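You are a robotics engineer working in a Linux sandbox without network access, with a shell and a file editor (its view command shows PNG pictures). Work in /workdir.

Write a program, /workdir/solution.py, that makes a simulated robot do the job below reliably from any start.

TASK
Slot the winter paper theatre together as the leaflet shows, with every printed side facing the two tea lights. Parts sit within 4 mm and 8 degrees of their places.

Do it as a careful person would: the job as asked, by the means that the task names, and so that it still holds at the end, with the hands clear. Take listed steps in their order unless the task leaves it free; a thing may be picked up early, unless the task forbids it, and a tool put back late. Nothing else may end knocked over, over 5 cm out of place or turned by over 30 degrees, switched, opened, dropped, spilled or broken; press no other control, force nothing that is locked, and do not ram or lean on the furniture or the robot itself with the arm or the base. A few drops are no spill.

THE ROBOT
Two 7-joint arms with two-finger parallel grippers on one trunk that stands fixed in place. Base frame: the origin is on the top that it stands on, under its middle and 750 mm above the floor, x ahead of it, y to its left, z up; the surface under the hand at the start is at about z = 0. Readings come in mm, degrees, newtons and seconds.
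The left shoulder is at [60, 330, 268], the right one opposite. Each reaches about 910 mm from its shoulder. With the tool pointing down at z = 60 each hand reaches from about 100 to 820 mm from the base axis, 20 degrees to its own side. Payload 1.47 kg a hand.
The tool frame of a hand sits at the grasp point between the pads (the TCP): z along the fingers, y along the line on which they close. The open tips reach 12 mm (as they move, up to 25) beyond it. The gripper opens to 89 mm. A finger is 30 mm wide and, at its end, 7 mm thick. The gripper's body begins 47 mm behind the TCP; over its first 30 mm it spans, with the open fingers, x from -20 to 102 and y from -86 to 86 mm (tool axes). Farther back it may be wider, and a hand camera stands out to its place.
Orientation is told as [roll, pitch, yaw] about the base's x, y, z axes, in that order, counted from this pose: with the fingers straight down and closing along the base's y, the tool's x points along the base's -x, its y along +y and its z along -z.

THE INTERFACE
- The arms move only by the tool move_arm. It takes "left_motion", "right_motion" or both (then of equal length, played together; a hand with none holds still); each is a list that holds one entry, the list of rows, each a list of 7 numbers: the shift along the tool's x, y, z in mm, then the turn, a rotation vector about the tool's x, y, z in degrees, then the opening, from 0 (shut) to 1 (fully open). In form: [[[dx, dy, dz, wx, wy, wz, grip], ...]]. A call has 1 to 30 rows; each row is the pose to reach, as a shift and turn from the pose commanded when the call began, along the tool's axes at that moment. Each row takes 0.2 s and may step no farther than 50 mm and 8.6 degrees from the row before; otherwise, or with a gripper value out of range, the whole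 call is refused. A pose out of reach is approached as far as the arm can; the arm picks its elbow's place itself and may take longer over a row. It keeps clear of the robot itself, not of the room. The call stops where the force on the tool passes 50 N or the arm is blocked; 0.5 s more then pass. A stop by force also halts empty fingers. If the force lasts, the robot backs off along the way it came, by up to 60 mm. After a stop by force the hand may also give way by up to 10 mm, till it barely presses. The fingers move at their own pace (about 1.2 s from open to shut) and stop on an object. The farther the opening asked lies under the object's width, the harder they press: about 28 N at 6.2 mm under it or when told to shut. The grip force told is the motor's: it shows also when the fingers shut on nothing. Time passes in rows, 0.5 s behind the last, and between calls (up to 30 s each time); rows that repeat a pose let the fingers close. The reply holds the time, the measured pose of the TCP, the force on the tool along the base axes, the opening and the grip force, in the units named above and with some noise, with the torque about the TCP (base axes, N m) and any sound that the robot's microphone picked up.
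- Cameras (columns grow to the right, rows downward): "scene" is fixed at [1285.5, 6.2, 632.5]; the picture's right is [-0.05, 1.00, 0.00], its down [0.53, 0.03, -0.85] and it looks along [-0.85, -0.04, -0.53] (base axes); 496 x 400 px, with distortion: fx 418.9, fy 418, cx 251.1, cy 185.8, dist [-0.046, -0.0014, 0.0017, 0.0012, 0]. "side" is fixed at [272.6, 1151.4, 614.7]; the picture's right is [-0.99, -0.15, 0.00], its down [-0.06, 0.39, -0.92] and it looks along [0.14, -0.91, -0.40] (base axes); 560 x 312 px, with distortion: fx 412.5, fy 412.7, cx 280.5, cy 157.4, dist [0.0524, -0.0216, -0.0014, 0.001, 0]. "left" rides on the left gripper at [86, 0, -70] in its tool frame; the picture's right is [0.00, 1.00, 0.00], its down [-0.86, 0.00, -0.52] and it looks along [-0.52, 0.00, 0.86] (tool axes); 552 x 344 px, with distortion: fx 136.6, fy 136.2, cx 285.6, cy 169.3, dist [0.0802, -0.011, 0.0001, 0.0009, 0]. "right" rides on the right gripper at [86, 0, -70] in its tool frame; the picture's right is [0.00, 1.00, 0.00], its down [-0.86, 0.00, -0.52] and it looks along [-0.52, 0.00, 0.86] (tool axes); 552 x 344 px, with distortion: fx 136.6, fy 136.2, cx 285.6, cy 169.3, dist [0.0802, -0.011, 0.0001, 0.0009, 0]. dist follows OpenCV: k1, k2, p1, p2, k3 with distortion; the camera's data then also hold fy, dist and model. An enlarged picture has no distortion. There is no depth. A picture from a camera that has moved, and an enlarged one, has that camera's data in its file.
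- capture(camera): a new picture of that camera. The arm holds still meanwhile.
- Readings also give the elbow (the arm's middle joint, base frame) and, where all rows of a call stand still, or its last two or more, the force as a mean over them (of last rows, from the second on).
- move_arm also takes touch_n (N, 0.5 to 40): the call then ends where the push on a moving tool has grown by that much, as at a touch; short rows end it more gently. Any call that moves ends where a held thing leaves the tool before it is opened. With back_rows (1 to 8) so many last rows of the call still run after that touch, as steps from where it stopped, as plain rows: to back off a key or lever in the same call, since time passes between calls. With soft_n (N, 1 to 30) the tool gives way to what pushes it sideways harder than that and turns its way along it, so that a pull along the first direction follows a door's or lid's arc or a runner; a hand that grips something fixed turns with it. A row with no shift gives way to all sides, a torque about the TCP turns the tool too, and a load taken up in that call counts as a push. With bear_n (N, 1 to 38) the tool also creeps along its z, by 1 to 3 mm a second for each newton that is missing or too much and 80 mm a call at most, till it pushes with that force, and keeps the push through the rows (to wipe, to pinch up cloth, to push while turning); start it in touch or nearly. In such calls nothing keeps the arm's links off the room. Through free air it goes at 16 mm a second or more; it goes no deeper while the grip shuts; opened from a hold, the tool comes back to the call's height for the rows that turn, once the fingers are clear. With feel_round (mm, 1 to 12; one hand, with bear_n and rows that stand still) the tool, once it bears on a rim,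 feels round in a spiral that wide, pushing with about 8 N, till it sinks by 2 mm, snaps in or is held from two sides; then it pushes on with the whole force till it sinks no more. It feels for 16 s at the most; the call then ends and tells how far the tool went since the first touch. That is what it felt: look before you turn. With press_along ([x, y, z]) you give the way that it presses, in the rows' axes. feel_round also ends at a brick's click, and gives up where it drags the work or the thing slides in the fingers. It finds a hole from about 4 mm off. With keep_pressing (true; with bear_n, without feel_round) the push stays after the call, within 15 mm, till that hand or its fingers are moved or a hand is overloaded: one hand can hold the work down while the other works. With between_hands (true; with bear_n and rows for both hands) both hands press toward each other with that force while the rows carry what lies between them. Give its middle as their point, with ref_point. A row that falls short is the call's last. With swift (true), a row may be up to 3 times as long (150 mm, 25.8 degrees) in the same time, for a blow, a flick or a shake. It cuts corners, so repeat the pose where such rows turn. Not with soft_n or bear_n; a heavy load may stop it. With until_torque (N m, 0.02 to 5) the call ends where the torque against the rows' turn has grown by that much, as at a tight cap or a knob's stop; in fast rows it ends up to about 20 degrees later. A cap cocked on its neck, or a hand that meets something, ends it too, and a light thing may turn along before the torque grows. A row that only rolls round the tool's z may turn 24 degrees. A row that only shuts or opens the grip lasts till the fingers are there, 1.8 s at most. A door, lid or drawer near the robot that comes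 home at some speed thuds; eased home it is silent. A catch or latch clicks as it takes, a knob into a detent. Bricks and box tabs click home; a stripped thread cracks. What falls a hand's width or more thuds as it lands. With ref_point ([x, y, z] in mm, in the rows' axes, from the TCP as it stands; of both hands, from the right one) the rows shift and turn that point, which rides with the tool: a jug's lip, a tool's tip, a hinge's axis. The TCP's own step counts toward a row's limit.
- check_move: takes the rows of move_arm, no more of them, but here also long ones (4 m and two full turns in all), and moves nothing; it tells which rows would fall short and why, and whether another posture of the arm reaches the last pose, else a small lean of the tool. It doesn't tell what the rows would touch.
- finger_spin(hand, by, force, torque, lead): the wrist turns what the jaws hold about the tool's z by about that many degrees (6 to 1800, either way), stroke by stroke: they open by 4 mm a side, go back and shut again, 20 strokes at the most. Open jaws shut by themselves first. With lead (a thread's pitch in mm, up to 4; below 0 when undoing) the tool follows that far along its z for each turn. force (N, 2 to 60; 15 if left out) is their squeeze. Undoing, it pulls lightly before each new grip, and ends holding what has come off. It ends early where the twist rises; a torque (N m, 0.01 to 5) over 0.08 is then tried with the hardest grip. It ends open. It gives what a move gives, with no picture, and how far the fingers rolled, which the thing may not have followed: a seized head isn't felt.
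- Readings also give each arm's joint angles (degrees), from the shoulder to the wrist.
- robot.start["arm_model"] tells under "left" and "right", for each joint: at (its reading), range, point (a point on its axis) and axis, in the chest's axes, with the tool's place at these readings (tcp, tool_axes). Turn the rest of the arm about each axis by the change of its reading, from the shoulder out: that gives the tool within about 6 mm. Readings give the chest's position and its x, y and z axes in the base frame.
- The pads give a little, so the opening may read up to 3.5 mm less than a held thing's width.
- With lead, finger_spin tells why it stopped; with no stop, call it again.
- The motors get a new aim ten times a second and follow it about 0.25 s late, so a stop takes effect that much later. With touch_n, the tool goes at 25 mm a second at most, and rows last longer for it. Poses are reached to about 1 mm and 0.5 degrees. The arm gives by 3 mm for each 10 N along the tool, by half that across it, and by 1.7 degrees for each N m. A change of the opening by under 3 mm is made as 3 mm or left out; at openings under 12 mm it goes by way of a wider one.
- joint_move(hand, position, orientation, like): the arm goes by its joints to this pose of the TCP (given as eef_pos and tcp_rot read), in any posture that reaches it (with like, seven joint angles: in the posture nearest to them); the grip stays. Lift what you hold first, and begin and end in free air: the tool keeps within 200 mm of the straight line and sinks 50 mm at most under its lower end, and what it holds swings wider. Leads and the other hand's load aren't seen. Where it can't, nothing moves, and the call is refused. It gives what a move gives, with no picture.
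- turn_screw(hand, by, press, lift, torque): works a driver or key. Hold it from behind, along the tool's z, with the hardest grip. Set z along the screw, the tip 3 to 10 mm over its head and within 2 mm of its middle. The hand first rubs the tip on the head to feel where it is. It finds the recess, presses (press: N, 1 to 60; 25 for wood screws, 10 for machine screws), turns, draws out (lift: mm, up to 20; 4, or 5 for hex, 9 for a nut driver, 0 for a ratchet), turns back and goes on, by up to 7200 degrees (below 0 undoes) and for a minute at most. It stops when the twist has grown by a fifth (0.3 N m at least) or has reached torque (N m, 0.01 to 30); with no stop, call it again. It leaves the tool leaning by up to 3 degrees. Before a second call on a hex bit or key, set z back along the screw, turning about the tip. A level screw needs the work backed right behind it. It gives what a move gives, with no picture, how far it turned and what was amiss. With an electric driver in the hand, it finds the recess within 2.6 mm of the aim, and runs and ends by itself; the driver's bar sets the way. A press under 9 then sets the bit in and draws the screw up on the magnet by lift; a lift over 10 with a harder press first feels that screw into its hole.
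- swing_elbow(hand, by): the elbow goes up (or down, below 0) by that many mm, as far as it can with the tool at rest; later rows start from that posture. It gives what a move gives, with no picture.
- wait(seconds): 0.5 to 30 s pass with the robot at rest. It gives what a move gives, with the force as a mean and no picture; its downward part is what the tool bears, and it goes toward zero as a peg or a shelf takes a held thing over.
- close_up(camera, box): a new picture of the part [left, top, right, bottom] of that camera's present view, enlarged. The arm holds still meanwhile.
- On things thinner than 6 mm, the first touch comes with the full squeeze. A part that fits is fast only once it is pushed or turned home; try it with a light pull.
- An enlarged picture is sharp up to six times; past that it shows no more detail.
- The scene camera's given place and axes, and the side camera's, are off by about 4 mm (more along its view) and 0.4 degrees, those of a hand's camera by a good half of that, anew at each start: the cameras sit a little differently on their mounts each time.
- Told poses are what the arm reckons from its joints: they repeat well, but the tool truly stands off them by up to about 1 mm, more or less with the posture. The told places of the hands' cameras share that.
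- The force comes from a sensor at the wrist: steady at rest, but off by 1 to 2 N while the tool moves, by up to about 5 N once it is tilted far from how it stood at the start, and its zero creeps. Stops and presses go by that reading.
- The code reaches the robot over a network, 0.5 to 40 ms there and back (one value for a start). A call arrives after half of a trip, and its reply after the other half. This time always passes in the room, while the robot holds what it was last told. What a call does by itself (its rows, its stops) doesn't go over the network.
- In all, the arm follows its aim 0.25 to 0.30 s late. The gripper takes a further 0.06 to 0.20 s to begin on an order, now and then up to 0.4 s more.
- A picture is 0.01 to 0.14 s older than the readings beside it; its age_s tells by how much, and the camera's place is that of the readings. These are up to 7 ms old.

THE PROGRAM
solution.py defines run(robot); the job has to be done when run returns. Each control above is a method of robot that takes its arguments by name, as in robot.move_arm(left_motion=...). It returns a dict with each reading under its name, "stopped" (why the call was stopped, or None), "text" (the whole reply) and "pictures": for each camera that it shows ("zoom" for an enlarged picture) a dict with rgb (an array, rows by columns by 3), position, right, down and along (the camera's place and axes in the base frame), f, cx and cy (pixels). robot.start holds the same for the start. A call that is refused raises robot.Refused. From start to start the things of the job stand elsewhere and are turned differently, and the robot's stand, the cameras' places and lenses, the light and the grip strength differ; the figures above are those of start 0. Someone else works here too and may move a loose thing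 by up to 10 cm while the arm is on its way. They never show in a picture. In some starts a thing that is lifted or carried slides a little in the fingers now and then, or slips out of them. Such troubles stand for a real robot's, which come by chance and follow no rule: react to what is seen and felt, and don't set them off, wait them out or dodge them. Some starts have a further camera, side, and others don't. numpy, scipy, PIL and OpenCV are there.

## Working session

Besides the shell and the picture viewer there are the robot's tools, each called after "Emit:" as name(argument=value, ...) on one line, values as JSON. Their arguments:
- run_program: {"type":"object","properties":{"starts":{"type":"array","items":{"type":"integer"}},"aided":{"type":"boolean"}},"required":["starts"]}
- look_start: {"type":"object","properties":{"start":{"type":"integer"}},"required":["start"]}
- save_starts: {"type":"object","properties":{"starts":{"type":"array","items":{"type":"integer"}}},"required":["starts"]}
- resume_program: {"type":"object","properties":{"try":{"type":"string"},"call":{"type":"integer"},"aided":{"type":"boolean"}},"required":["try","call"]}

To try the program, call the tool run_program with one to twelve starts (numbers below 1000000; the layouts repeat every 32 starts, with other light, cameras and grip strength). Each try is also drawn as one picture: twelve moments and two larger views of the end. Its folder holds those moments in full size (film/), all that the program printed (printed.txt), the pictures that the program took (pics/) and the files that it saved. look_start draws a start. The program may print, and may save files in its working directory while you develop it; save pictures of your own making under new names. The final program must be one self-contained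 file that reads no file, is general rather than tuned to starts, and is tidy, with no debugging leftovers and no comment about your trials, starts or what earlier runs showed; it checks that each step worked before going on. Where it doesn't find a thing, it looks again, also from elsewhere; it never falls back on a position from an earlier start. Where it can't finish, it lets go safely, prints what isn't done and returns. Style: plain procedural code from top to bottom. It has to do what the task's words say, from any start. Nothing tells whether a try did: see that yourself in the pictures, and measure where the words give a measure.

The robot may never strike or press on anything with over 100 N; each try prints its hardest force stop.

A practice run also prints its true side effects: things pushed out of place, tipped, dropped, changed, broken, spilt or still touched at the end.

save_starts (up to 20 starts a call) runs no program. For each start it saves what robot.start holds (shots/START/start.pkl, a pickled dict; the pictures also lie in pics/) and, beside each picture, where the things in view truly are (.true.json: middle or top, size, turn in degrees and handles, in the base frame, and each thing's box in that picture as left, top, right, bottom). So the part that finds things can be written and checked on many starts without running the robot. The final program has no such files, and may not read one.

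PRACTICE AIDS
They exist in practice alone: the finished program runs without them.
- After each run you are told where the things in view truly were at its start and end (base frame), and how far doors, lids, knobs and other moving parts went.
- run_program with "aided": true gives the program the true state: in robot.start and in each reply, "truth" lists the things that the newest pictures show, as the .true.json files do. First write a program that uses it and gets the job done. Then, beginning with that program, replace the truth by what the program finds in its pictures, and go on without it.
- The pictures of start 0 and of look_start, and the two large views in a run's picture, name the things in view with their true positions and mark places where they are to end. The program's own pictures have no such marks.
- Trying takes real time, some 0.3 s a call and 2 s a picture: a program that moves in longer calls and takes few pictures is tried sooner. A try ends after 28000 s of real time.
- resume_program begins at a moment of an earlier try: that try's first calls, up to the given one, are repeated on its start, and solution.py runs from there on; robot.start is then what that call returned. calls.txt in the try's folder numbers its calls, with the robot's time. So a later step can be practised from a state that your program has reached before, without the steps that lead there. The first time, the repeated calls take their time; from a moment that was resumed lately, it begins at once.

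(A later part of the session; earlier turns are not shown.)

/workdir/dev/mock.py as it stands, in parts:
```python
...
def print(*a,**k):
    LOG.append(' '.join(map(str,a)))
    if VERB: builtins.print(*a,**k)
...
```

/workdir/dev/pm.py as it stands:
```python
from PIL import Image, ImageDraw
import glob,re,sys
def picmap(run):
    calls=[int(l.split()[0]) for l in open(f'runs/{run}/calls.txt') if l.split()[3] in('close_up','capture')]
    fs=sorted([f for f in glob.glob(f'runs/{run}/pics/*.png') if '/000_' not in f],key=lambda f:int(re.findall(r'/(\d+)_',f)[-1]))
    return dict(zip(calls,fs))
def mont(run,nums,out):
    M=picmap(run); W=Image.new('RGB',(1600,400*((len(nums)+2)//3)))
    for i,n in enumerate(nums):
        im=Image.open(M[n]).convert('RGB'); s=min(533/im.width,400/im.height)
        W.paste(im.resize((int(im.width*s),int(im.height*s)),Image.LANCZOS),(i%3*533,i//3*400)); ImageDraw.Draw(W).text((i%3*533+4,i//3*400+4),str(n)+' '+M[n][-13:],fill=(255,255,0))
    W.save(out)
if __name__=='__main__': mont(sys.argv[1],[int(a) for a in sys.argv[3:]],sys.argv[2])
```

Emit:
run_program(starts=[312,313,314,315,316,317,318,319,320,321])

```text
start 312: the program ran to its end; ended at 1076 s after 608 calls; force stops 0; side effects: none; picture: runs/055_start312/film.png
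truly, at the start (base frame, mm): theatre stage middle [510.0, -190.0, 9.0], turned -18.0 degrees; curtain panel middle [541.0, -585.0, 61.0], turned 81.0 degrees; icicle panel middle [622.0, -598.0, 61.0], turned 81.0 degrees; forest panel middle [504.0, -579.0, 61.0], turned 81.0 degrees; hill panel middle [583.0, -592.0, 61.0], turned 81.0 degrees; night sky panel middle [464.0, -572.0, 61.0], turned 81.0 degrees; card cottage middle [514.0, 50.0, 37.0], turned 90.0 degrees; card deer middle [514.0, 118.0, 34.0], turned 90.0 degrees; card fox middle [569.0, 88.0, 29.0], turned 90.0 degrees; card snowman middle [569.0, 150.0, 34.0], turned 90.0 degrees; card sleigh middle [569.0, 21.0, 23.0], turned 90.0 degrees; notched comb middle [562.0, -470.0, 20.0], turned 171.0 degrees; battery tea light middle [511.0, 190.0, 23.0], turned -34.0 degrees; notched comb middle [568.0, -433.0, 20.0], turned 171.0 degrees; battery tea light middle [609.0, 135.0, 23.0], turned -103.0 degrees; star crest middle [459.0, 85.0, 28.0], turned 90.0 degrees
truly, at the end (base frame, mm): theatre stage middle [509.0, -184.0, 9.0], turned -18.0 degrees; curtain panel middle [499.0, -218.0, 62.0], turned -18.0 degrees; icicle panel middle [508.0, -189.0, 62.0], turned -18.0 degrees; forest panel middle [517.0, -161.0, 62.0], turned -18.0 degrees; hill panel middle [527.0, -132.0, 62.0], turned -18.0 degrees; night sky panel middle [536.0, -104.0, 62.0], turned -18.0 degrees; card cottage middle [552.0, -125.0, 38.0], turned -18.0 degrees; card deer middle [504.0, -141.0, 35.0], turned -18.0 degrees; card fox middle [540.0, -184.0, 30.0], turned -18.0 degrees; card snowman middle [465.0, -191.0, 35.0], turned -18.0 degrees; card sleigh middle [489.0, -251.0, 24.0], turned -18.0 degrees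; notched comb middle [578.0, -180.0, 117.0], turned -108.0 degrees; battery tea light middle [429.0, -232.0, 30.0], turned -34.0 degrees; notched comb middle [457.0, -141.0, 117.0], turned -108.0 degrees; battery tea light middle [547.0, -270.0, 30.0], turned -85.0 degrees; star crest middle [499.0, -217.0, 143.0], turned -18.0 degrees
Slipped out of the fingers: the cottage.
The theatre is put together.

start 313: the program ran to its end; ended at 1041 s after 579 calls; force stops 0; side effects: none; picture: runs/055_start313/film.png
truly, at the start (base frame, mm): theatre stage middle [531.0, -204.0, 9.0], turned 149.0 degrees; curtain panel middle [545.0, -557.0, 61.0], turned 85.0 degrees; icicle panel middle [627.0, -565.0, 61.0], turned 85.0 degrees; forest panel middle [507.0, -554.0, 61.0], turned 85.0 degrees; hill panel middle [587.0, -561.0, 61.0], turned 85.0 degrees; night sky panel middle [467.0, -550.0, 61.0], turned 85.0 degrees; card cottage middle [518.0, 50.0, 37.0], turned 95.0 degrees; card deer middle [512.0, 118.0, 34.0], turned 95.0 degrees; card fox middle [570.0, 93.0, 29.0], turned 95.0 degrees; card snowman middle [564.0, 154.0, 34.0], turned 95.0 degrees; card sleigh middle [575.0, 26.0, 23.0], turned 95.0 degrees; notched comb middle [558.0, -441.0, 20.0], turned 175.0 degrees; battery tea light middle [652.0, 68.0, 23.0], turned 70.0 degrees; notched comb middle [561.0, -404.0, 20.0], turned 175.0 degrees; battery tea light middle [657.0, 153.0, 23.0], turned 38.0 degrees; star crest middle [460.0, 80.0, 28.0], turned 95.0 degrees
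truly, at the end (base frame, mm): theatre stage middle [530.0, -204.0, 9.0], turned 149.0 degrees; curtain panel middle [548.0, -173.0, 62.0], turned 149.0 degrees; icicle panel middle [532.0, -199.0, 62.0], turned 149.0 degrees; forest panel middle [517.0, -225.0, 62.0], turned 149.0 degrees; hill panel middle [501.0, -250.0, 62.0], turned 149.0 degrees; night sky panel middle [486.0, -276.0, 62.0], turned 149.0 degrees; card cottage middle [475.0, -252.0, 38.0], turned 149.0 degrees; card deer middle [525.0, -247.0, 35.0], turned 149.0 degrees; card fox middle [500.0, -197.0, 30.0], turned 149.0 degrees; card snowman middle [574.0, -207.0, 35.0], turned 149.0 degrees; card sleigh middle [565.0, -143.0, 24.0], turned 149.0 degrees; notched comb middle [462.0, -191.0, 117.0], turned -121.0 degrees; battery tea light middle [619.0, -176.0, 30.0], turned -74.0 degrees; notched comb middle [571.0, -258.0, 117.0], turned -121.0 degrees; battery tea light middle [513.0, -112.0, 30.0], turned -161.0 degrees; star crest middle [548.0, -174.0, 143.0], turned 149.0 degrees
Slipped out of the fingers: the star crest.
The theatre is put together.

start 314: the program ran to its end; ended at 1064 s after 611 calls; force stops 0; side effects: none; picture: runs/055_start314/film.png
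truly, at the start (base frame, mm): theatre stage middle [495.0, -145.0, 9.0], turned -16.0 degrees; curtain panel middle [554.0, -496.0, 61.0], turned 90.0 degrees; icicle panel middle [637.0, -496.0, 61.0], turned 90.0 degrees; forest panel middle [517.0, -496.0, 61.0], turned 90.0 degrees; hill panel middle [597.0, -496.0, 61.0], turned 90.0 degrees; night sky panel middle [477.0, -496.0, 61.0], turned 90.0 degrees; card cottage middle [508.0, 135.0, 37.0], turned 89.0 degrees; card deer middle [509.0, 203.0, 34.0], turned 89.0 degrees; card fox middle [563.0, 172.0, 29.0], turned 89.0 degrees; card snowman middle [565.0, 234.0, 34.0], turned 89.0 degrees; card sleigh middle [562.0, 105.0, 23.0], turned 89.0 degrees; notched comb middle [556.0, -379.0, 20.0], turned -180.0 degrees; battery tea light middle [496.0, 303.0, 23.0], turned -47.0 degrees; notched comb middle [556.0, -342.0, 20.0], turned -180.0 degrees; battery tea light middle [616.0, 252.0, 23.0], turned 78.0 degrees; star crest middle [453.0, 171.0, 28.0], turned 89.0 degrees
truly, at the end (base frame, mm): theatre stage middle [496.0, -142.0, 9.0], turned -16.0 degrees; curtain panel middle [487.0, -176.0, 62.0], turned -16.0 degrees; icicle panel middle [495.0, -147.0, 62.0], turned -16.0 degrees; forest panel middle [503.0, -118.0, 62.0], turned -16.0 degrees; hill panel middle [512.0, -90.0, 62.0], turned -16.0 degrees; night sky panel middle [520.0, -61.0, 62.0], turned -16.0 degrees; card cottage middle [537.0, -81.0, 38.0], turned -16.0 degrees; card deer middle [490.0, -99.0, 35.0], turned -16.0 degrees; card fox middle [527.0, -141.0, 30.0], turned -16.0 degrees; card snowman middle [452.0, -150.0, 35.0], turned -16.0 degrees; card sleigh middle [477.0, -210.0, 24.0], turned -16.0 degrees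; notched comb middle [565.0, -136.0, 117.0], turned 74.0 degrees; battery tea light middle [418.0, -192.0, 30.0], turned -25.0 degrees; notched comb middle [442.0, -100.0, 117.0], turned 74.0 degrees; battery tea light middle [537.0, -227.0, 30.0], turned 153.0 degrees; star crest middle [486.0, -176.0, 143.0], turned -16.0 degrees
The theatre is put together.

start 315: the program ran to its end; ended at 1193 s after 636 calls; force stops 0; side effects: none; picture: runs/055_start315/film.png
truly, at the start (base frame, mm): theatre stage middle [518.0, -8.0, 9.0], turned -103.0 degrees; curtain panel middle [562.0, -331.0, 61.0], turned 87.0 degrees; icicle panel middle [644.0, -336.0, 61.0], turned 87.0 degrees; forest panel middle [524.0, -329.0, 61.0], turned 87.0 degrees; hill panel middle [604.0, -334.0, 61.0], turned 87.0 degrees; night sky panel middle [485.0, -327.0, 61.0], turned 87.0 degrees; card cottage middle [500.0, 239.0, 37.0], turned 90.0 degrees; card deer middle [501.0, 307.0, 34.0], turned 90.0 degrees; card fox middle [555.0, 277.0, 29.0], turned 90.0 degrees; card snowman middle [556.0, 338.0, 34.0], turned 90.0 degrees; card sleigh middle [555.0, 209.0, 23.0], turned 90.0 degrees; notched comb middle [571.0, -215.0, 20.0], turned 177.0 degrees; battery tea light middle [617.0, 262.0, 23.0], turned -142.0 degrees; notched comb middle [573.0, -178.0, 20.0], turned 177.0 degrees; battery tea light middle [536.0, 398.0, 23.0], turned 132.0 degrees; star crest middle [445.0, 274.0, 28.0], turned 90.0 degrees
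truly, at the end (base frame, mm): theatre stage middle [518.0, -5.0, 9.0], turned -103.0 degrees; curtain panel middle [484.0, 3.0, 62.0], turned -103.0 degrees; icicle panel middle [513.0, -4.0, 62.0], turned -103.0 degrees; forest panel middle [542.0, -11.0, 62.0], turned -103.0 degrees; hill panel middle [572.0, -18.0, 62.0], turned -103.0 degrees; night sky panel middle [601.0, -24.0, 62.0], turned -103.0 degrees; card cottage middle [581.0, -42.0, 38.0], turned -103.0 degrees; card deer middle [561.0, 3.0, 35.0], turned -103.0 degrees; card fox middle [521.0, -36.0, 30.0], turned -103.0 degrees; card snowman middle [508.0, 38.0, 35.0], turned -103.0 degrees; card sleigh middle [450.0, 9.0, 24.0], turned -103.0 degrees; notched comb middle [528.0, -73.0, 117.0], turned 167.0 degrees; battery tea light middle [436.0, -49.0, 30.0], turned -29.0 degrees; notched comb middle [557.0, 51.0, 117.0], turned 167.0 degrees; battery tea light middle [464.0, 71.0, 30.0], turned -115.0 degrees; star crest middle [484.0, 2.0, 143.0], turned -103.0 degrees
Slipped out of the fingers: the icicles.
The theatre is put together.

start 316: the program ran to its end; ended at 1212 s after 646 calls; force stops 0; side effects: none; picture: runs/055_start316/film.png
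truly, at the start (base frame, mm): theatre stage middle [411.0, -62.0, 9.0], turned 42.0 degrees; curtain panel middle [733.0, -317.0, 61.0], turned 125.0 degrees; icicle panel middle [800.0, -270.0, 61.0], turned 125.0 degrees; forest panel middle [702.0, -338.0, 61.0], turned 125.0 degrees; hill panel middle [767.0, -293.0, 61.0], turned 125.0 degrees; night sky panel middle [669.0, -361.0, 61.0], turned 125.0 degrees; card cottage middle [236.0, 115.0, 37.0], turned 130.0 degrees; card deer middle [193.0, 167.0, 34.0], turned 130.0 degrees; card fox middle [254.0, 180.0, 29.0], turned 130.0 degrees; card snowman middle [214.0, 227.0, 34.0], turned 130.0 degrees; card sleigh middle [297.0, 128.0, 23.0], turned 130.0 degrees; notched comb middle [668.0, -219.0, 20.0], turned -145.0 degrees; battery tea light middle [265.0, 237.0, 23.0], turned 51.0 degrees; notched comb middle [647.0, -189.0, 20.0], turned -145.0 degrees; battery tea light middle [232.0, 316.0, 23.0], turned 114.0 degrees; star crest middle [171.0, 107.0, 28.0], turned 130.0 degrees
truly, at the end (base frame, mm): theatre stage middle [400.0, -63.0, 9.0], turned 43.0 degrees; curtain panel middle [424.0, -89.0, 62.0], turned 43.0 degrees; icicle panel middle [404.0, -67.0, 62.0], turned 43.0 degrees; forest panel middle [383.0, -45.0, 62.0], turned 43.0 degrees; hill panel middle [363.0, -23.0, 62.0], turned 43.0 degrees; night sky panel middle [342.0, -1.0, 62.0], turned 43.0 degrees; card cottage middle [369.0, 3.0, 38.0], turned 43.0 degrees; card deer middle [360.0, -46.0, 35.0], turned 43.0 degrees; card fox middle [415.0, -36.0, 30.0], turned 43.0 degrees; card snowman middle [385.0, -105.0, 35.0], turned 43.0 degrees; card sleigh middle [449.0, -114.0, 24.0], turned 43.0 degrees; notched comb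 middle [430.0, -2.0, 117.0], turned 133.0 degrees; battery tea light middle [403.0, -157.0, 30.0], turned 72.0 degrees; notched comb middle [336.0, -89.0, 117.0], turned -47.0 degrees; battery tea light middle [493.0, -72.0, 30.0], turned 100.0 degrees; star crest middle [424.0, -90.0, 143.0], turned 43.0 degrees
The theatre is put together.

start 317: the program ran to its end; ended at 2203 s after 867 calls; force stops 0; side effects: none; picture: runs/055_start317/film.png
truly, at the start (base frame, mm): theatre stage middle [449.0, -69.0, 9.0], turned 131.0 degrees; curtain panel middle [751.0, -300.0, 61.0], turned 132.0 degrees; icicle panel middle [811.0, -244.0, 61.0], turned 132.0 degrees; forest panel middle [723.0, -325.0, 61.0], turned 132.0 degrees; hill panel middle [782.0, -271.0, 61.0], turned 132.0 degrees; night sky panel middle [693.0, -352.0, 61.0], turned 132.0 degrees; card cottage middle [257.0, 116.0, 37.0], turned 135.0 degrees; card deer middle [209.0, 164.0, 34.0], turned 135.0 degrees; card fox middle [269.0, 182.0, 29.0], turned 135.0 degrees; card snowman middle [226.0, 226.0, 34.0], turned 135.0 degrees; card sleigh middle [317.0, 134.0, 23.0], turned 135.0 degrees; notched comb middle [673.0, -212.0, 20.0], turned -138.0 degrees; battery tea light middle [252.0, 272.0, 23.0], turned 124.0 degrees; notched comb middle [649.0, -185.0, 20.0], turned -138.0 degrees; battery tea light middle [45.0, 79.0, 18.0], turned 132.0 degrees; star crest middle [194.0, 102.0, 28.0], turned 135.0 degrees
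truly, at the end (base frame, mm): theatre stage middle [451.0, -67.0, 9.0], turned 131.0 degrees; curtain panel middle [750.0, -300.0, 61.0], turned 132.0 degrees; icicle panel middle [811.0, -244.0, 61.0], turned 132.0 degrees; forest panel middle [723.0, -325.0, 61.0], turned 132.0 degrees; hill panel middle [782.0, -271.0, 61.0], turned 132.0 degrees; night sky panel middle [274.0, -73.0, 13.0], turned 134.0 degrees; card cottage middle [384.0, -97.0, 38.0], turned 132.0 degrees; card deer middle [432.0, -107.0, 35.0], turned 131.0 degrees; card fox middle [424.0, -51.0, 30.0], turned 131.0 degrees; card snowman middle [492.0, -84.0, 35.0], turned 131.0 degrees; card sleigh middle [312.0, 141.0, 23.0], turned 133.0 degrees; notched comb middle [674.0, -212.0, 20.0], turned -138.0 degrees; battery tea light middle [252.0, 280.0, 23.0], turned 122.0 degrees; notched comb middle [649.0, -184.0, 20.0], turned -138.0 degrees; battery tea light middle [45.0, 79.0, 18.0], turned 132.0 degrees; star crest middle [189.0, 112.0, 28.0], turned 133.0 degrees
Slipped out of the fingers: the night sky.
Stopped: the night sky does not go into its place. Not yet in place: night sky, hill, forest, icicles, curtain, first comb, second comb, moon crest, star crest, sleigh, first tea light, second tea light.

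start 318: the program ran to its end; ended at 961 s after 545 calls; force stops 0; side effects: none; picture: runs/055_start318/film.png
truly, at the start (base frame, mm): theatre stage middle [501.0, -229.0, 9.0], turned 153.0 degrees; curtain panel middle [561.0, -576.0, 61.0], turned 98.0 degrees; icicle panel middle [643.0, -565.0, 61.0], turned 98.0 degrees; forest panel middle [524.0, -582.0, 61.0], turned 98.0 degrees; hill panel middle [603.0, -570.0, 61.0], turned 98.0 degrees; night sky panel middle [484.0, -587.0, 61.0], turned 98.0 degrees; card cottage middle [514.0, 50.0, 37.0], turned 90.0 degrees; card deer middle [514.0, 118.0, 34.0], turned 90.0 degrees; card fox middle [569.0, 88.0, 29.0], turned 90.0 degrees; card snowman middle [569.0, 150.0, 34.0], turned 90.0 degrees; card sleigh middle [569.0, 21.0, 23.0], turned 90.0 degrees; notched comb middle [547.0, -460.0, 20.0], turned -172.0 degrees; battery tea light middle [667.0, 198.0, 23.0], turned -161.0 degrees; notched comb middle [542.0, -424.0, 20.0], turned -172.0 degrees; battery tea light middle [629.0, 122.0, 23.0], turned -22.0 degrees; star crest middle [459.0, 85.0, 28.0], turned 90.0 degrees
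truly, at the end (base frame, mm): theatre stage middle [500.0, -230.0, 9.0], turned 152.0 degrees; curtain panel middle [516.0, -200.0, 62.0], turned 152.0 degrees; icicle panel middle [502.0, -226.0, 62.0], turned 152.0 degrees; forest panel middle [488.0, -252.0, 62.0], turned 152.0 degrees; hill panel middle [474.0, -279.0, 62.0], turned 152.0 degrees; night sky panel middle [460.0, -306.0, 62.0], turned 152.0 degrees; card cottage middle [448.0, -282.0, 38.0], turned 152.0 degrees; card deer middle [497.0, -274.0, 35.0], turned 152.0 degrees; card fox middle [470.0, -226.0, 30.0], turned 152.0 degrees; card snowman middle [545.0, -231.0, 35.0], turned 152.0 degrees; card sleigh middle [532.0, -168.0, 24.0], turned 152.0 degrees; notched comb middle [432.0, -223.0, 117.0], turned -118.0 degrees; battery tea light middle [477.0, -139.0, 30.0], turned -171.0 degrees; notched comb middle [545.0, -282.0, 117.0], turned -118.0 degrees; battery tea light middle [587.0, -198.0, 30.0], turned 165.0 degrees; star crest middle [517.0, -199.0, 143.0], turned 152.0 degrees
The theatre is put together.

start 319: the program ran to its end; ended at 1047 s after 589 calls; force stops 0; side effects: none; picture: runs/055_start319/film.png
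truly, at the start (base frame, mm): theatre stage middle [578.0, -176.0, 9.0], turned 86.0 degrees; curtain panel middle [563.0, -567.0, 61.0], turned 88.0 degrees; icicle panel middle [646.0, -569.0, 61.0], turned 88.0 degrees; forest panel middle [526.0, -566.0, 61.0], turned 88.0 degrees; hill panel middle [606.0, -568.0, 61.0], turned 88.0 degrees; night sky panel middle [486.0, -565.0, 61.0], turned 88.0 degrees; card cottage middle [504.0, 44.0, 37.0], turned 95.0 degrees; card deer middle [498.0, 112.0, 34.0], turned 95.0 degrees; card fox middle [556.0, 87.0, 29.0], turned 95.0 degrees; card snowman middle [550.0, 149.0, 34.0], turned 95.0 degrees; card sleigh middle [561.0, 20.0, 23.0], turned 95.0 degrees; notched comb middle [569.0, -450.0, 20.0], turned 178.0 degrees; battery tea light middle [644.0, 45.0, 23.0], turned -82.0 degrees; notched comb middle [570.0, -413.0, 20.0], turned 178.0 degrees; battery tea light middle [638.0, 198.0, 23.0], turned 59.0 degrees; star crest middle [446.0, 74.0, 28.0], turned 95.0 degrees
truly, at the end (base frame, mm): theatre stage middle [550.0, -169.0, 9.0], turned 85.0 degrees; curtain panel middle [585.0, -172.0, 62.0], turned 85.0 degrees; icicle panel middle [555.0, -169.0, 62.0], turned 85.0 degrees; forest panel middle [525.0, -166.0, 62.0], turned 85.0 degrees; hill panel middle [495.0, -163.0, 62.0], turned 85.0 degrees; night sky panel middle [465.0, -161.0, 62.0], turned 85.0 degrees; card cottage middle [482.0, -140.0, 38.0], turned 85.0 degrees; card deer middle [508.0, -183.0, 35.0], turned 85.0 degrees; card fox middle [543.0, -138.0, 30.0], turned 85.0 degrees; card snowman middle [566.0, -210.0, 35.0], turned 85.0 degrees; card sleigh middle [619.0, -174.0, 24.0], turned 85.0 degrees; notched comb middle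 [531.0, -102.0, 117.0], turned 175.0 degrees; battery tea light middle [614.0, -236.0, 30.0], turned 16.0 degrees; notched comb middle [519.0, -230.0, 117.0], turned 175.0 degrees; battery tea light middle [625.0, -113.0, 30.0], turned 167.0 degrees; star crest middle [585.0, -171.0, 143.0], turned 85.0 degrees
Slipped out of the fingers: the second tea light.
The theatre is put together.

start 320: the program ran to its end; ended at 1210 s after 672 calls; force stops 0; side effects: none; picture: runs/055_start320/film.png
truly, at the start (base frame, mm): theatre stage middle [468.0, -37.0, 9.0], turned 24.0 degrees; curtain panel middle [703.0, -288.0, 61.0], turned 138.0 degrees; icicle panel middle [759.0, -227.0, 61.0], turned 138.0 degrees; forest panel middle [678.0, -316.0, 61.0], turned 138.0 degrees; hill panel middle [732.0, -257.0, 61.0], turned 138.0 degrees; night sky panel middle [651.0, -345.0, 61.0], turned 138.0 degrees; card cottage middle [257.0, 116.0, 37.0], turned 135.0 degrees; card deer middle [209.0, 164.0, 34.0], turned 135.0 degrees; card fox middle [269.0, 182.0, 29.0], turned 135.0 degrees; card snowman middle [226.0, 226.0, 34.0], turned 135.0 degrees; card sleigh middle [317.0, 134.0, 23.0], turned 135.0 degrees; notched comb middle [618.0, -207.0, 20.0], turned -132.0 degrees; battery tea light middle [360.0, 190.0, 23.0], turned 135.0 degrees; notched comb middle [591.0, -183.0, 20.0], turned -132.0 degrees; battery tea light middle [257.0, 313.0, 23.0], turned -90.0 degrees; star crest middle [194.0, 102.0, 28.0], turned 135.0 degrees
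truly, at the end (base frame, mm): theatre stage middle [474.0, -29.0, 9.0], turned 23.0 degrees; curtain panel middle [488.0, -62.0, 62.0], turned 23.0 degrees; icicle panel middle [476.0, -34.0, 62.0], turned 23.0 degrees; forest panel middle [464.0, -7.0, 62.0], turned 23.0 degrees; hill panel middle [452.0, 21.0, 62.0], turned 23.0 degrees; night sky panel middle [440.0, 48.0, 62.0], turned 23.0 degrees; card cottage middle [466.0, 43.0, 38.0], turned 23.0 degrees; card deer middle [442.0, 0.0, 35.0], turned 23.0 degrees; card fox middle [497.0, -9.0, 30.0], turned 23.0 degrees; card snowman middle [445.0, -64.0, 35.0], turned 23.0 degrees; card sleigh middle [502.0, -94.0, 24.0], turned 23.0 degrees; notched comb middle [523.0, 18.0, 117.0], turned -67.0 degrees; battery tea light middle [444.0, -118.0, 33.0], turned -100.0 degrees; notched comb middle [405.0, -32.0, 117.0], turned 113.0 degrees; battery tea light middle [558.0, -69.0, 30.0], turned -130.0 degrees; star crest middle [488.0, -62.0, 143.0], turned 23.0 degrees
Slipped out of the fingers: the cottage.
Slipped out of the fingers: the first tea light.
The theatre is put together.

start 321: the program ran to its end; ended at 1073 s after 593 calls; force stops 0; side effects: none; picture: runs/055_start321/film.png
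truly, at the start (base frame, mm): theatre stage middle [575.0, -13.0, 9.0], turned -14.0 degrees; curtain panel middle [561.0, -358.0, 61.0], turned 89.0 degrees; icicle panel middle [643.0, -358.0, 61.0], turned 89.0 degrees; forest panel middle [523.0, -357.0, 61.0], turned 89.0 degrees; hill panel middle [603.0, -358.0, 61.0], turned 89.0 degrees; night sky panel middle [483.0, -357.0, 61.0], turned 89.0 degrees; card cottage middle [505.0, 238.0, 37.0], turned 92.0 degrees; card deer middle [503.0, 306.0, 34.0], turned 92.0 degrees; card fox middle [559.0, 278.0, 29.0], turned 92.0 degrees; card snowman middle [557.0, 340.0, 34.0], turned 92.0 degrees; card sleigh middle [561.0, 211.0, 23.0], turned 92.0 degrees; notched comb middle [564.0, -241.0, 20.0], turned 179.0 degrees; battery tea light middle [467.0, 402.0, 23.0], turned 65.0 degrees; notched comb middle [565.0, -204.0, 20.0], turned 179.0 degrees; battery tea light middle [650.0, 282.0, 23.0], turned 46.0 degrees; star crest middle [449.0, 271.0, 28.0], turned 92.0 degrees
truly, at the end (base frame, mm): theatre stage middle [573.0, -8.0, 9.0], turned -13.0 degrees; curtain panel middle [565.0, -42.0, 62.0], turned -13.0 degrees; icicle panel middle [572.0, -13.0, 62.0], turned -13.0 degrees; forest panel middle [579.0, 16.0, 62.0], turned -13.0 degrees; hill panel middle [586.0, 45.0, 62.0], turned -13.0 degrees; night sky panel middle [592.0, 75.0, 62.0], turned -13.0 degrees; card cottage middle [611.0, 55.0, 38.0], turned -13.0 degrees; card deer middle [565.0, 35.0, 35.0], turned -13.0 degrees; card fox middle [604.0, -5.0, 30.0], turned -13.0 degrees; card snowman middle [530.0, -18.0, 35.0], turned -13.0 degrees; card sleigh middle [559.0, -77.0, 24.0], turned -13.0 degrees; notched comb middle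 [641.0, 2.0, 117.0], turned 77.0 degrees; battery tea light middle [497.0, -62.0, 30.0], turned 14.0 degrees; notched comb middle [517.0, 31.0, 117.0], turned -103.0 degrees; battery tea light middle [618.0, -90.0, 30.0], turned 103.0 degrees; star crest middle [565.0, -42.0, 143.0], turned -13.0 degrees
The theatre is put together.
```

```bash
cd /workdir; python - <<'E'
import sys
sys.path.insert(0,'dev')
from pm import picmap,mont
M=picmap('055_start320'); k=sorted(M); print(k[-40:])
mont('055_start320',k[-18:-9]+k[-6:-3],'v/a320.png')
M=picmap('055_start317'); k=sorted(M); print(k)
E
awk '{print $1,$2,$4}' runs/055_start320/calls.txt | sed -n 560,672p | tr '\n' ';'
```

```text
[474, 482, 484, 495, 497, 503, 504, 512, 514, 525, 528, 535, 536, 543, 545, 556, 559, 571, 578, 580, 588, 594, 597, 601, 605, 611, 617, 620, 625, 627, 638, 641, 647, 648, 655, 657, 659, 663, 665, 667]
[5, 10, 16, 20, 27, 34, 40, 43, 46, 49, 52, 55, 62, 65, 68, 71, 74, 77, 80, 81, 82, 86, 89, 92, 95, 98, 106, 108, 116, 118, 125, 126, 130, 132, 140, 142, 150, 151, 155, 157, 165, 167, 174, 175, 179, 181, 189, 191, 199, 200, 204, 206, 215, 217, 230, 235, 245, 248, 251, 255, 268, 271, 278, 282, 295, 298, 301, 305, 317, 320, 323, 327, 339, 342, 345, 349, 361, 364, 367, 371, 383, 386, 389, 393, 405, 408, 411, 415, 427, 430, 433, 437, 449, 452, 455, 459, 471, 474, 477, 481, 493, 496, 499, 503, 515, 518, 521, 525, 537, 540, 543, 547, 559, 562, 565, 569, 581, 584, 587, 591, 603, 606, 609, 613, 625, 628, 631, 635, 647, 650, 653, 657, 669, 672, 675, 679, 691, 694, 697, 701, 713, 716, 719, 723, 735, 738, 741, 745, 757, 760, 763, 767, 779, 782, 785, 789, 801, 804, 807, 811, 823, 826, 829, 833, 845, 848, 851, 855]
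560 1021.5 move_arm;561 1023.0 move_arm;562 1028.4 move_arm;563 1031.8 move_arm;564 1032.8 wait;565 1035.3 move_arm;566 1039.1 joint_move;567 1040.5 wait;568 1042.9 joint_move;569 1044.6 joint_move;570 1045.9 wait;571 1045.9 close_up;572 1050.3 move_arm;573 1052.8 joint_move;574 1055.1 joint_move;575 1056.4 wait;576 1059.2 joint_move;577 1060.5 wait;578 1060.5 close_up;579 1062.3 move_arm;580 1062.3 close_up;581 1064.1 move_arm;582 1065.0 move_arm;583 1067.0 joint_move;584 1068.3 joint_move;585 1069.6 joint_move;586 1071.3 joint_move;587 1072.7 wait;588 1072.7 close_up;589 1076.0 joint_move;590 1077.3 wait;591 1079.6 joint_move;592 1081.7 joint_move;593 1083.0 wait;594 1083.0 close_up;595 1087.5 joint_move;596 1088.8 wait;597 1088.8 close_up;598 1091.3 joint_move;599 1093.0 joint_move;600 1094.3 wait;601 1094.3 close_up;602 1099.8 joint_move;603 1102.0 joint_move;604 1103.3 wait;605 1103.3 close_up;606 1108.1 joint_move;607 1109.4 wait;608 1111.3 joint_move;609 1113.0 joint_move;610 1114.3 wait;611 1114.3 close_up;612 1117.4 joint_move;613 1119.8 joint_move;614 1121.1 wait;615 1125.3 joint_move;616 1126.6 wait;617 1126.6 close_up;618 1131.4 joint_move;619 1132.7 wait;620 1132.7 close_up;621 1136.6 move_arm;622 1139.2 joint_move;623 1141.6 joint_move;624 1143.0 wait;625 1143.0 close_up;626 1145.7 move_arm;627 1145.7 close_up;628 1147.3 move_arm;629 1149.7 move_arm;630 1151.2 move_arm;631 1153.0 move_arm;632 1154.3 move_arm;633 1155.5 joint_move;634 1157.5 joint_move;635 1158.6 joint_move;636 1160.3 joint_move;637 1161.6 wait;638 1161.6 close_up;639 1168.1 move_arm;640 1169.9 move_arm;641 1169.9 close_up;642 1171.5 move_arm;643 1174.8 move_arm;644 1176.3 move_arm;645 1177.9 move_arm;646 1180.0 move_arm;647 1180.0 close_up;648 1180.2 close_up;649 1182.5 move_arm;650 1185.5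 joint_move;651 1186.8 wait;652 1188.5 joint_move;653 1190.9 joint_move;654 1192.2 wait;655 1192.2 close_up;656 1194.1 move_arm;657 1194.1 close_up;658 1196.0 move_arm;659 1196.0 close_up;660 1197.9 move_arm;661 1199.4 joint_move;662 1200.7 wait;663 1200.8 close_up;664 1201.8 move_arm;665 1201.8 close_up;666 1203.5 move_arm;667 1203.5 close_up;668 1206.6 joint_move;669 1208.9 joint_move;670 1210.2 wait;
```

View /workdir/v/a320.png

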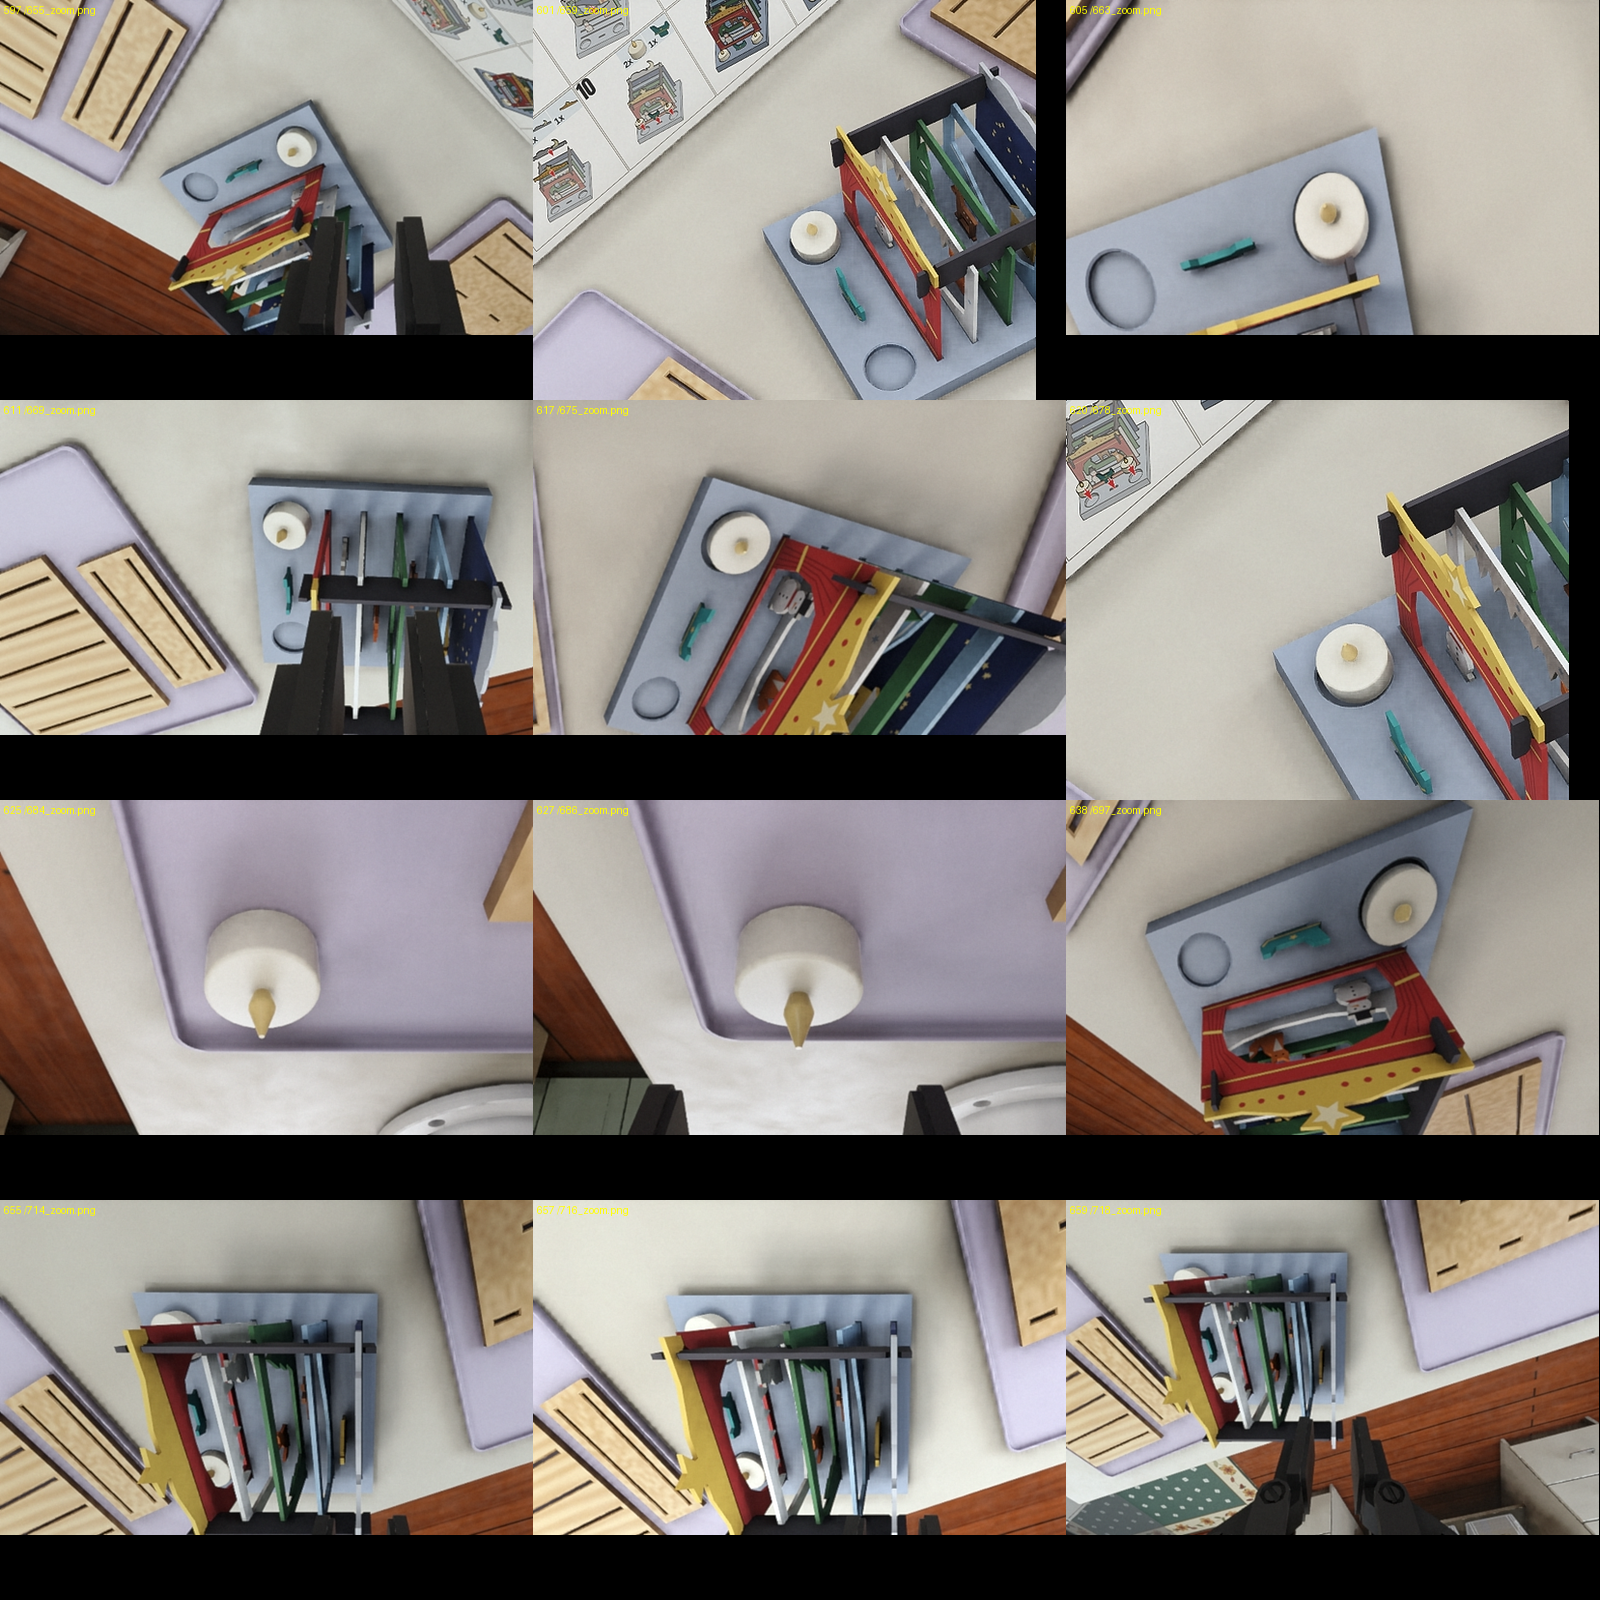

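View /workdir/runs/055_start317/film.png

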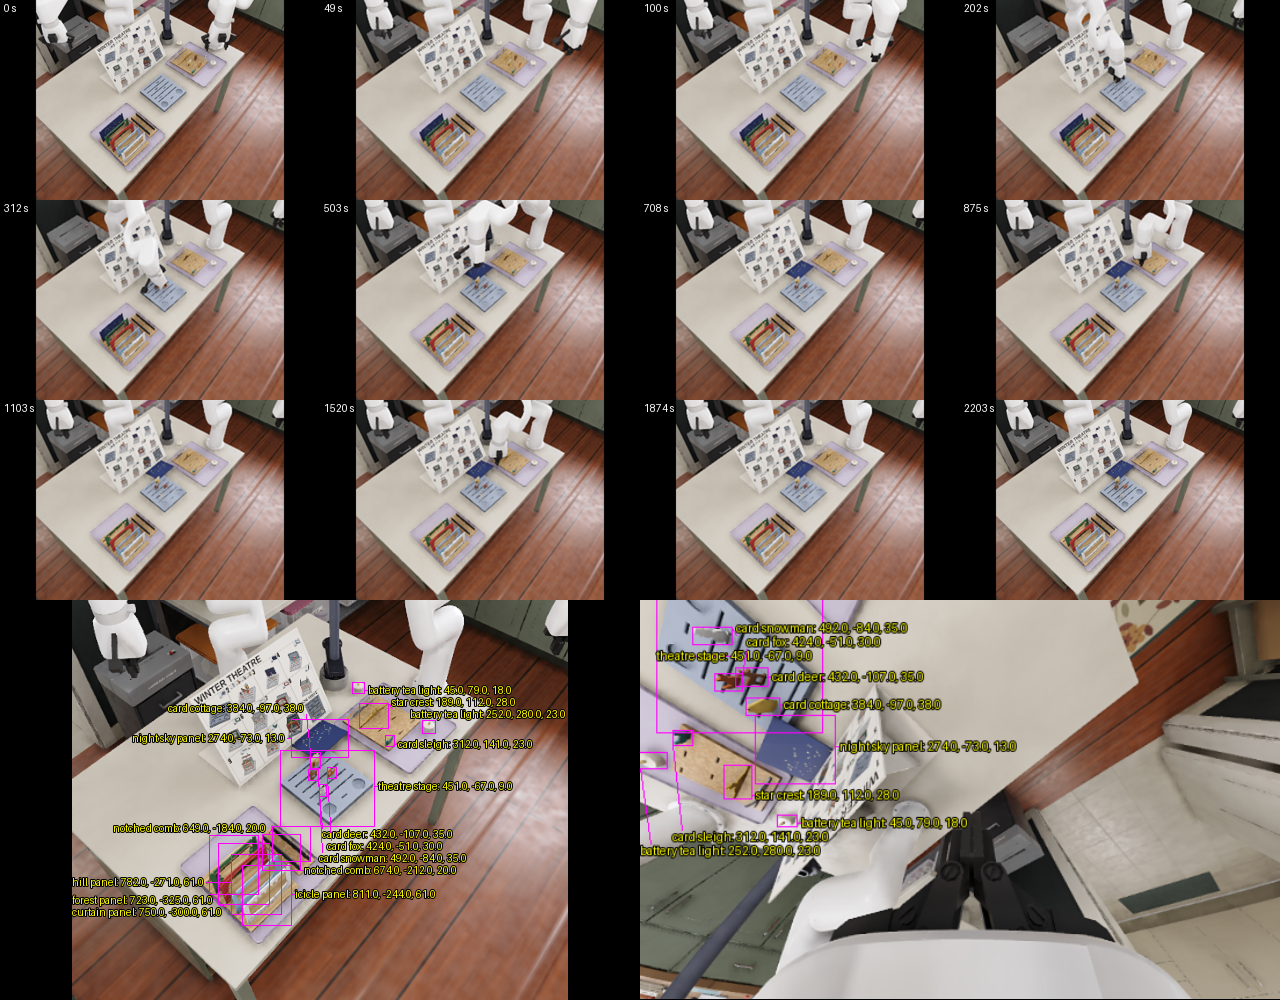

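```bash
cd /workdir && awk '{printf "%s %.1f %s; ", $1,$2-p,$4; p=$2}' runs/055_start317/calls.txt | tr ';' '\n' | sed -n 252,332p | tr '\n' ';'; echo; python dev/pm.py 055_start317 v/a317.png 248 251 255 271 278 282; grep -n -A32 "^def search_light" src/55_see.py; grep -n -A14 "^def measure_light" src/55_see.py
```

```text
 252 2.6 joint_move; 253 1.9 joint_move; 254 1.3 wait; 255 0.0 close_up; 256 20.8 move_arm; 257 2.9 joint_move; 258 2.8 joint_move; 259 1.3 wait; 260 5.0 move_arm; 261 2.8 move_arm; 262 0.9 move_arm; 263 5.8 move_arm; 264 1.5 move_arm; 265 1.3 move_arm; 266 4.0 joint_move; 267 1.3 wait; 268 0.1 close_up; 269 4.4 joint_move; 270 1.3 wait; 271 0.0 close_up; 272 3.0 joint_move; 273 2.0 joint_move; 274 1.3 wait; 275 1.7 joint_move; 276 1.7 joint_move; 277 1.3 wait; 278 0.0 close_up; 279 2.2 joint_move; 280 1.8 joint_move; 281 1.3 wait; 282 0.0 close_up; 283 18.9 move_arm; 284 2.9 joint_move; 285 2.7 joint_move; 286 1.3 wait; 287 4.1 move_arm; 288 3.2 move_arm; 289 0.9 move_arm; 290 1.7 move_arm; 291 1.6 move_arm; 292 1.5 move_arm; 293 4.5 joint_move; 294 1.3 wait; 295 0.0 close_up; 296 3.2 joint_move; 297 1.3 wait; 298 0.0 close_up; 299 2.5 joint_move; 300 1.3 wait; 301 0.0 close_up; 302 3.3 joint_move; 303 2.0 joint_move; 304 1.3 wait; 305 0.0 close_up; 306 19.9 move_arm; 307 2.4 joint_move; 308 2.4 joint_move; 309 1.3 wait; 310 4.9 move_arm; 311 4.1 move_arm; 312 5.5 move_arm; 313 1.5 move_arm; 314 1.6 move_arm; 315 2.7 joint_move; 316 1.3 wait; 317 0.0 close_up; 318 3.1 joint_move; 319 1.3 wait; 320 0.0 close_up; 321 2.5 joint_move; 322 1.3 wait; 323 0.0 close_up; 324 2.5 joint_move; 325 2.0 joint_move; 326 1.3 wait; 327 0.0 close_up; 328 18.7 move_arm; 329 2.5 joint_move; 330 1.6 joint_move; 331 1.3 wait; 332 4.9 move_arm;
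263:def search_light(name):
264-    """Looks for a tea light round where it was last, then round the trays and the stage."""
265-    for middle in [part_pose(name)] + [state["poses"][thing] for thing in ("figure rack", "stage", "panel rack")]:
266-        middle = pose(*middle[:2, 3])
267-        if any(spot_light(view, name, middle, 330) for view in views_from_above(around(middle, 260))):
268-            return True
269-    return False
270-
271-
272-def measure_light(view, name):
273-    """Refines the pose of a tea light that stands loose, by the rim of its top; tells if the view bore it out."""
274-    frame, rim = state["poses"][name], ring(18.3, 18, 48)
275-    edges = visible(view, frame, outline(np.r_[rim, rim[:1]], -np.array([0.4, 1, -0.4]) / 8), name)
276-    if len(edges) < 20:
277-        return False
278-    frame, _ = search_edges(view, frame, edges, 10, 0)
279-    frame = fit_edges(view, frame, edges, (9, 9, 0.3, 1e-3, 1e-3, 1e-3), light_height(frame))
280-    print("   measure", name, (frame - state["poses"][name])[:3, 3].round(2), round(borne_out(view, frame, edges), 2), len(edges))  # debug
281-    draw(view, frame, edges); keep("l_" + name, view)  # debug
282-    if borne_out(view, frame, edges) < 0.4:
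283-        return False
284-    state["poses"][name] = frame
285-    return True
286-
287-
288-def survey():
289-    """Finds the leaflet, the stage, the racks and the tea lights, and sets the hands' cameras right."""
290-    for hand in HANDS:
291-        glide(hand, raised(tool_pose(hand), 400 - tool_pose(hand)[2, 3]))
292-        set_grip(hand, 20)
293-    for view in views_from_afar():
294-        for thing in ("leaflet", "stage", "figure rack", "panel rack"):
295-            state["poses"][thing], _ = guess(view, thing)
272:def measure_light(view, name):
273-    """Refines the pose of a tea light that stands loose, by the rim of its top; tells if the view bore it out."""
274-    frame, rim = state["poses"][name], ring(18.3, 18, 48)
275-    edges = visible(view, frame, outline(np.r_[rim, rim[:1]], -np.array([0.4, 1, -0.4]) / 8), name)
276-    if len(edges) < 20:
277-        return False
278-    frame, _ = search_edges(view, frame, edges, 10, 0)
279-    frame = fit_edges(view, frame, edges, (9, 9, 0.3, 1e-3, 1e-3, 1e-3), light_height(frame))
280-    print("   measure", name, (frame - state["poses"][name])[:3, 3].round(2), round(borne_out(view, frame, edges), 2), len(edges))  # debug
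281-    draw(view, frame, edges); keep("l_" + name, view)  # debug
282-    if borne_out(view, frame, edges) < 0.4:
283-        return False
284-    state["poses"][name] = frame
285-    return True
286-
```

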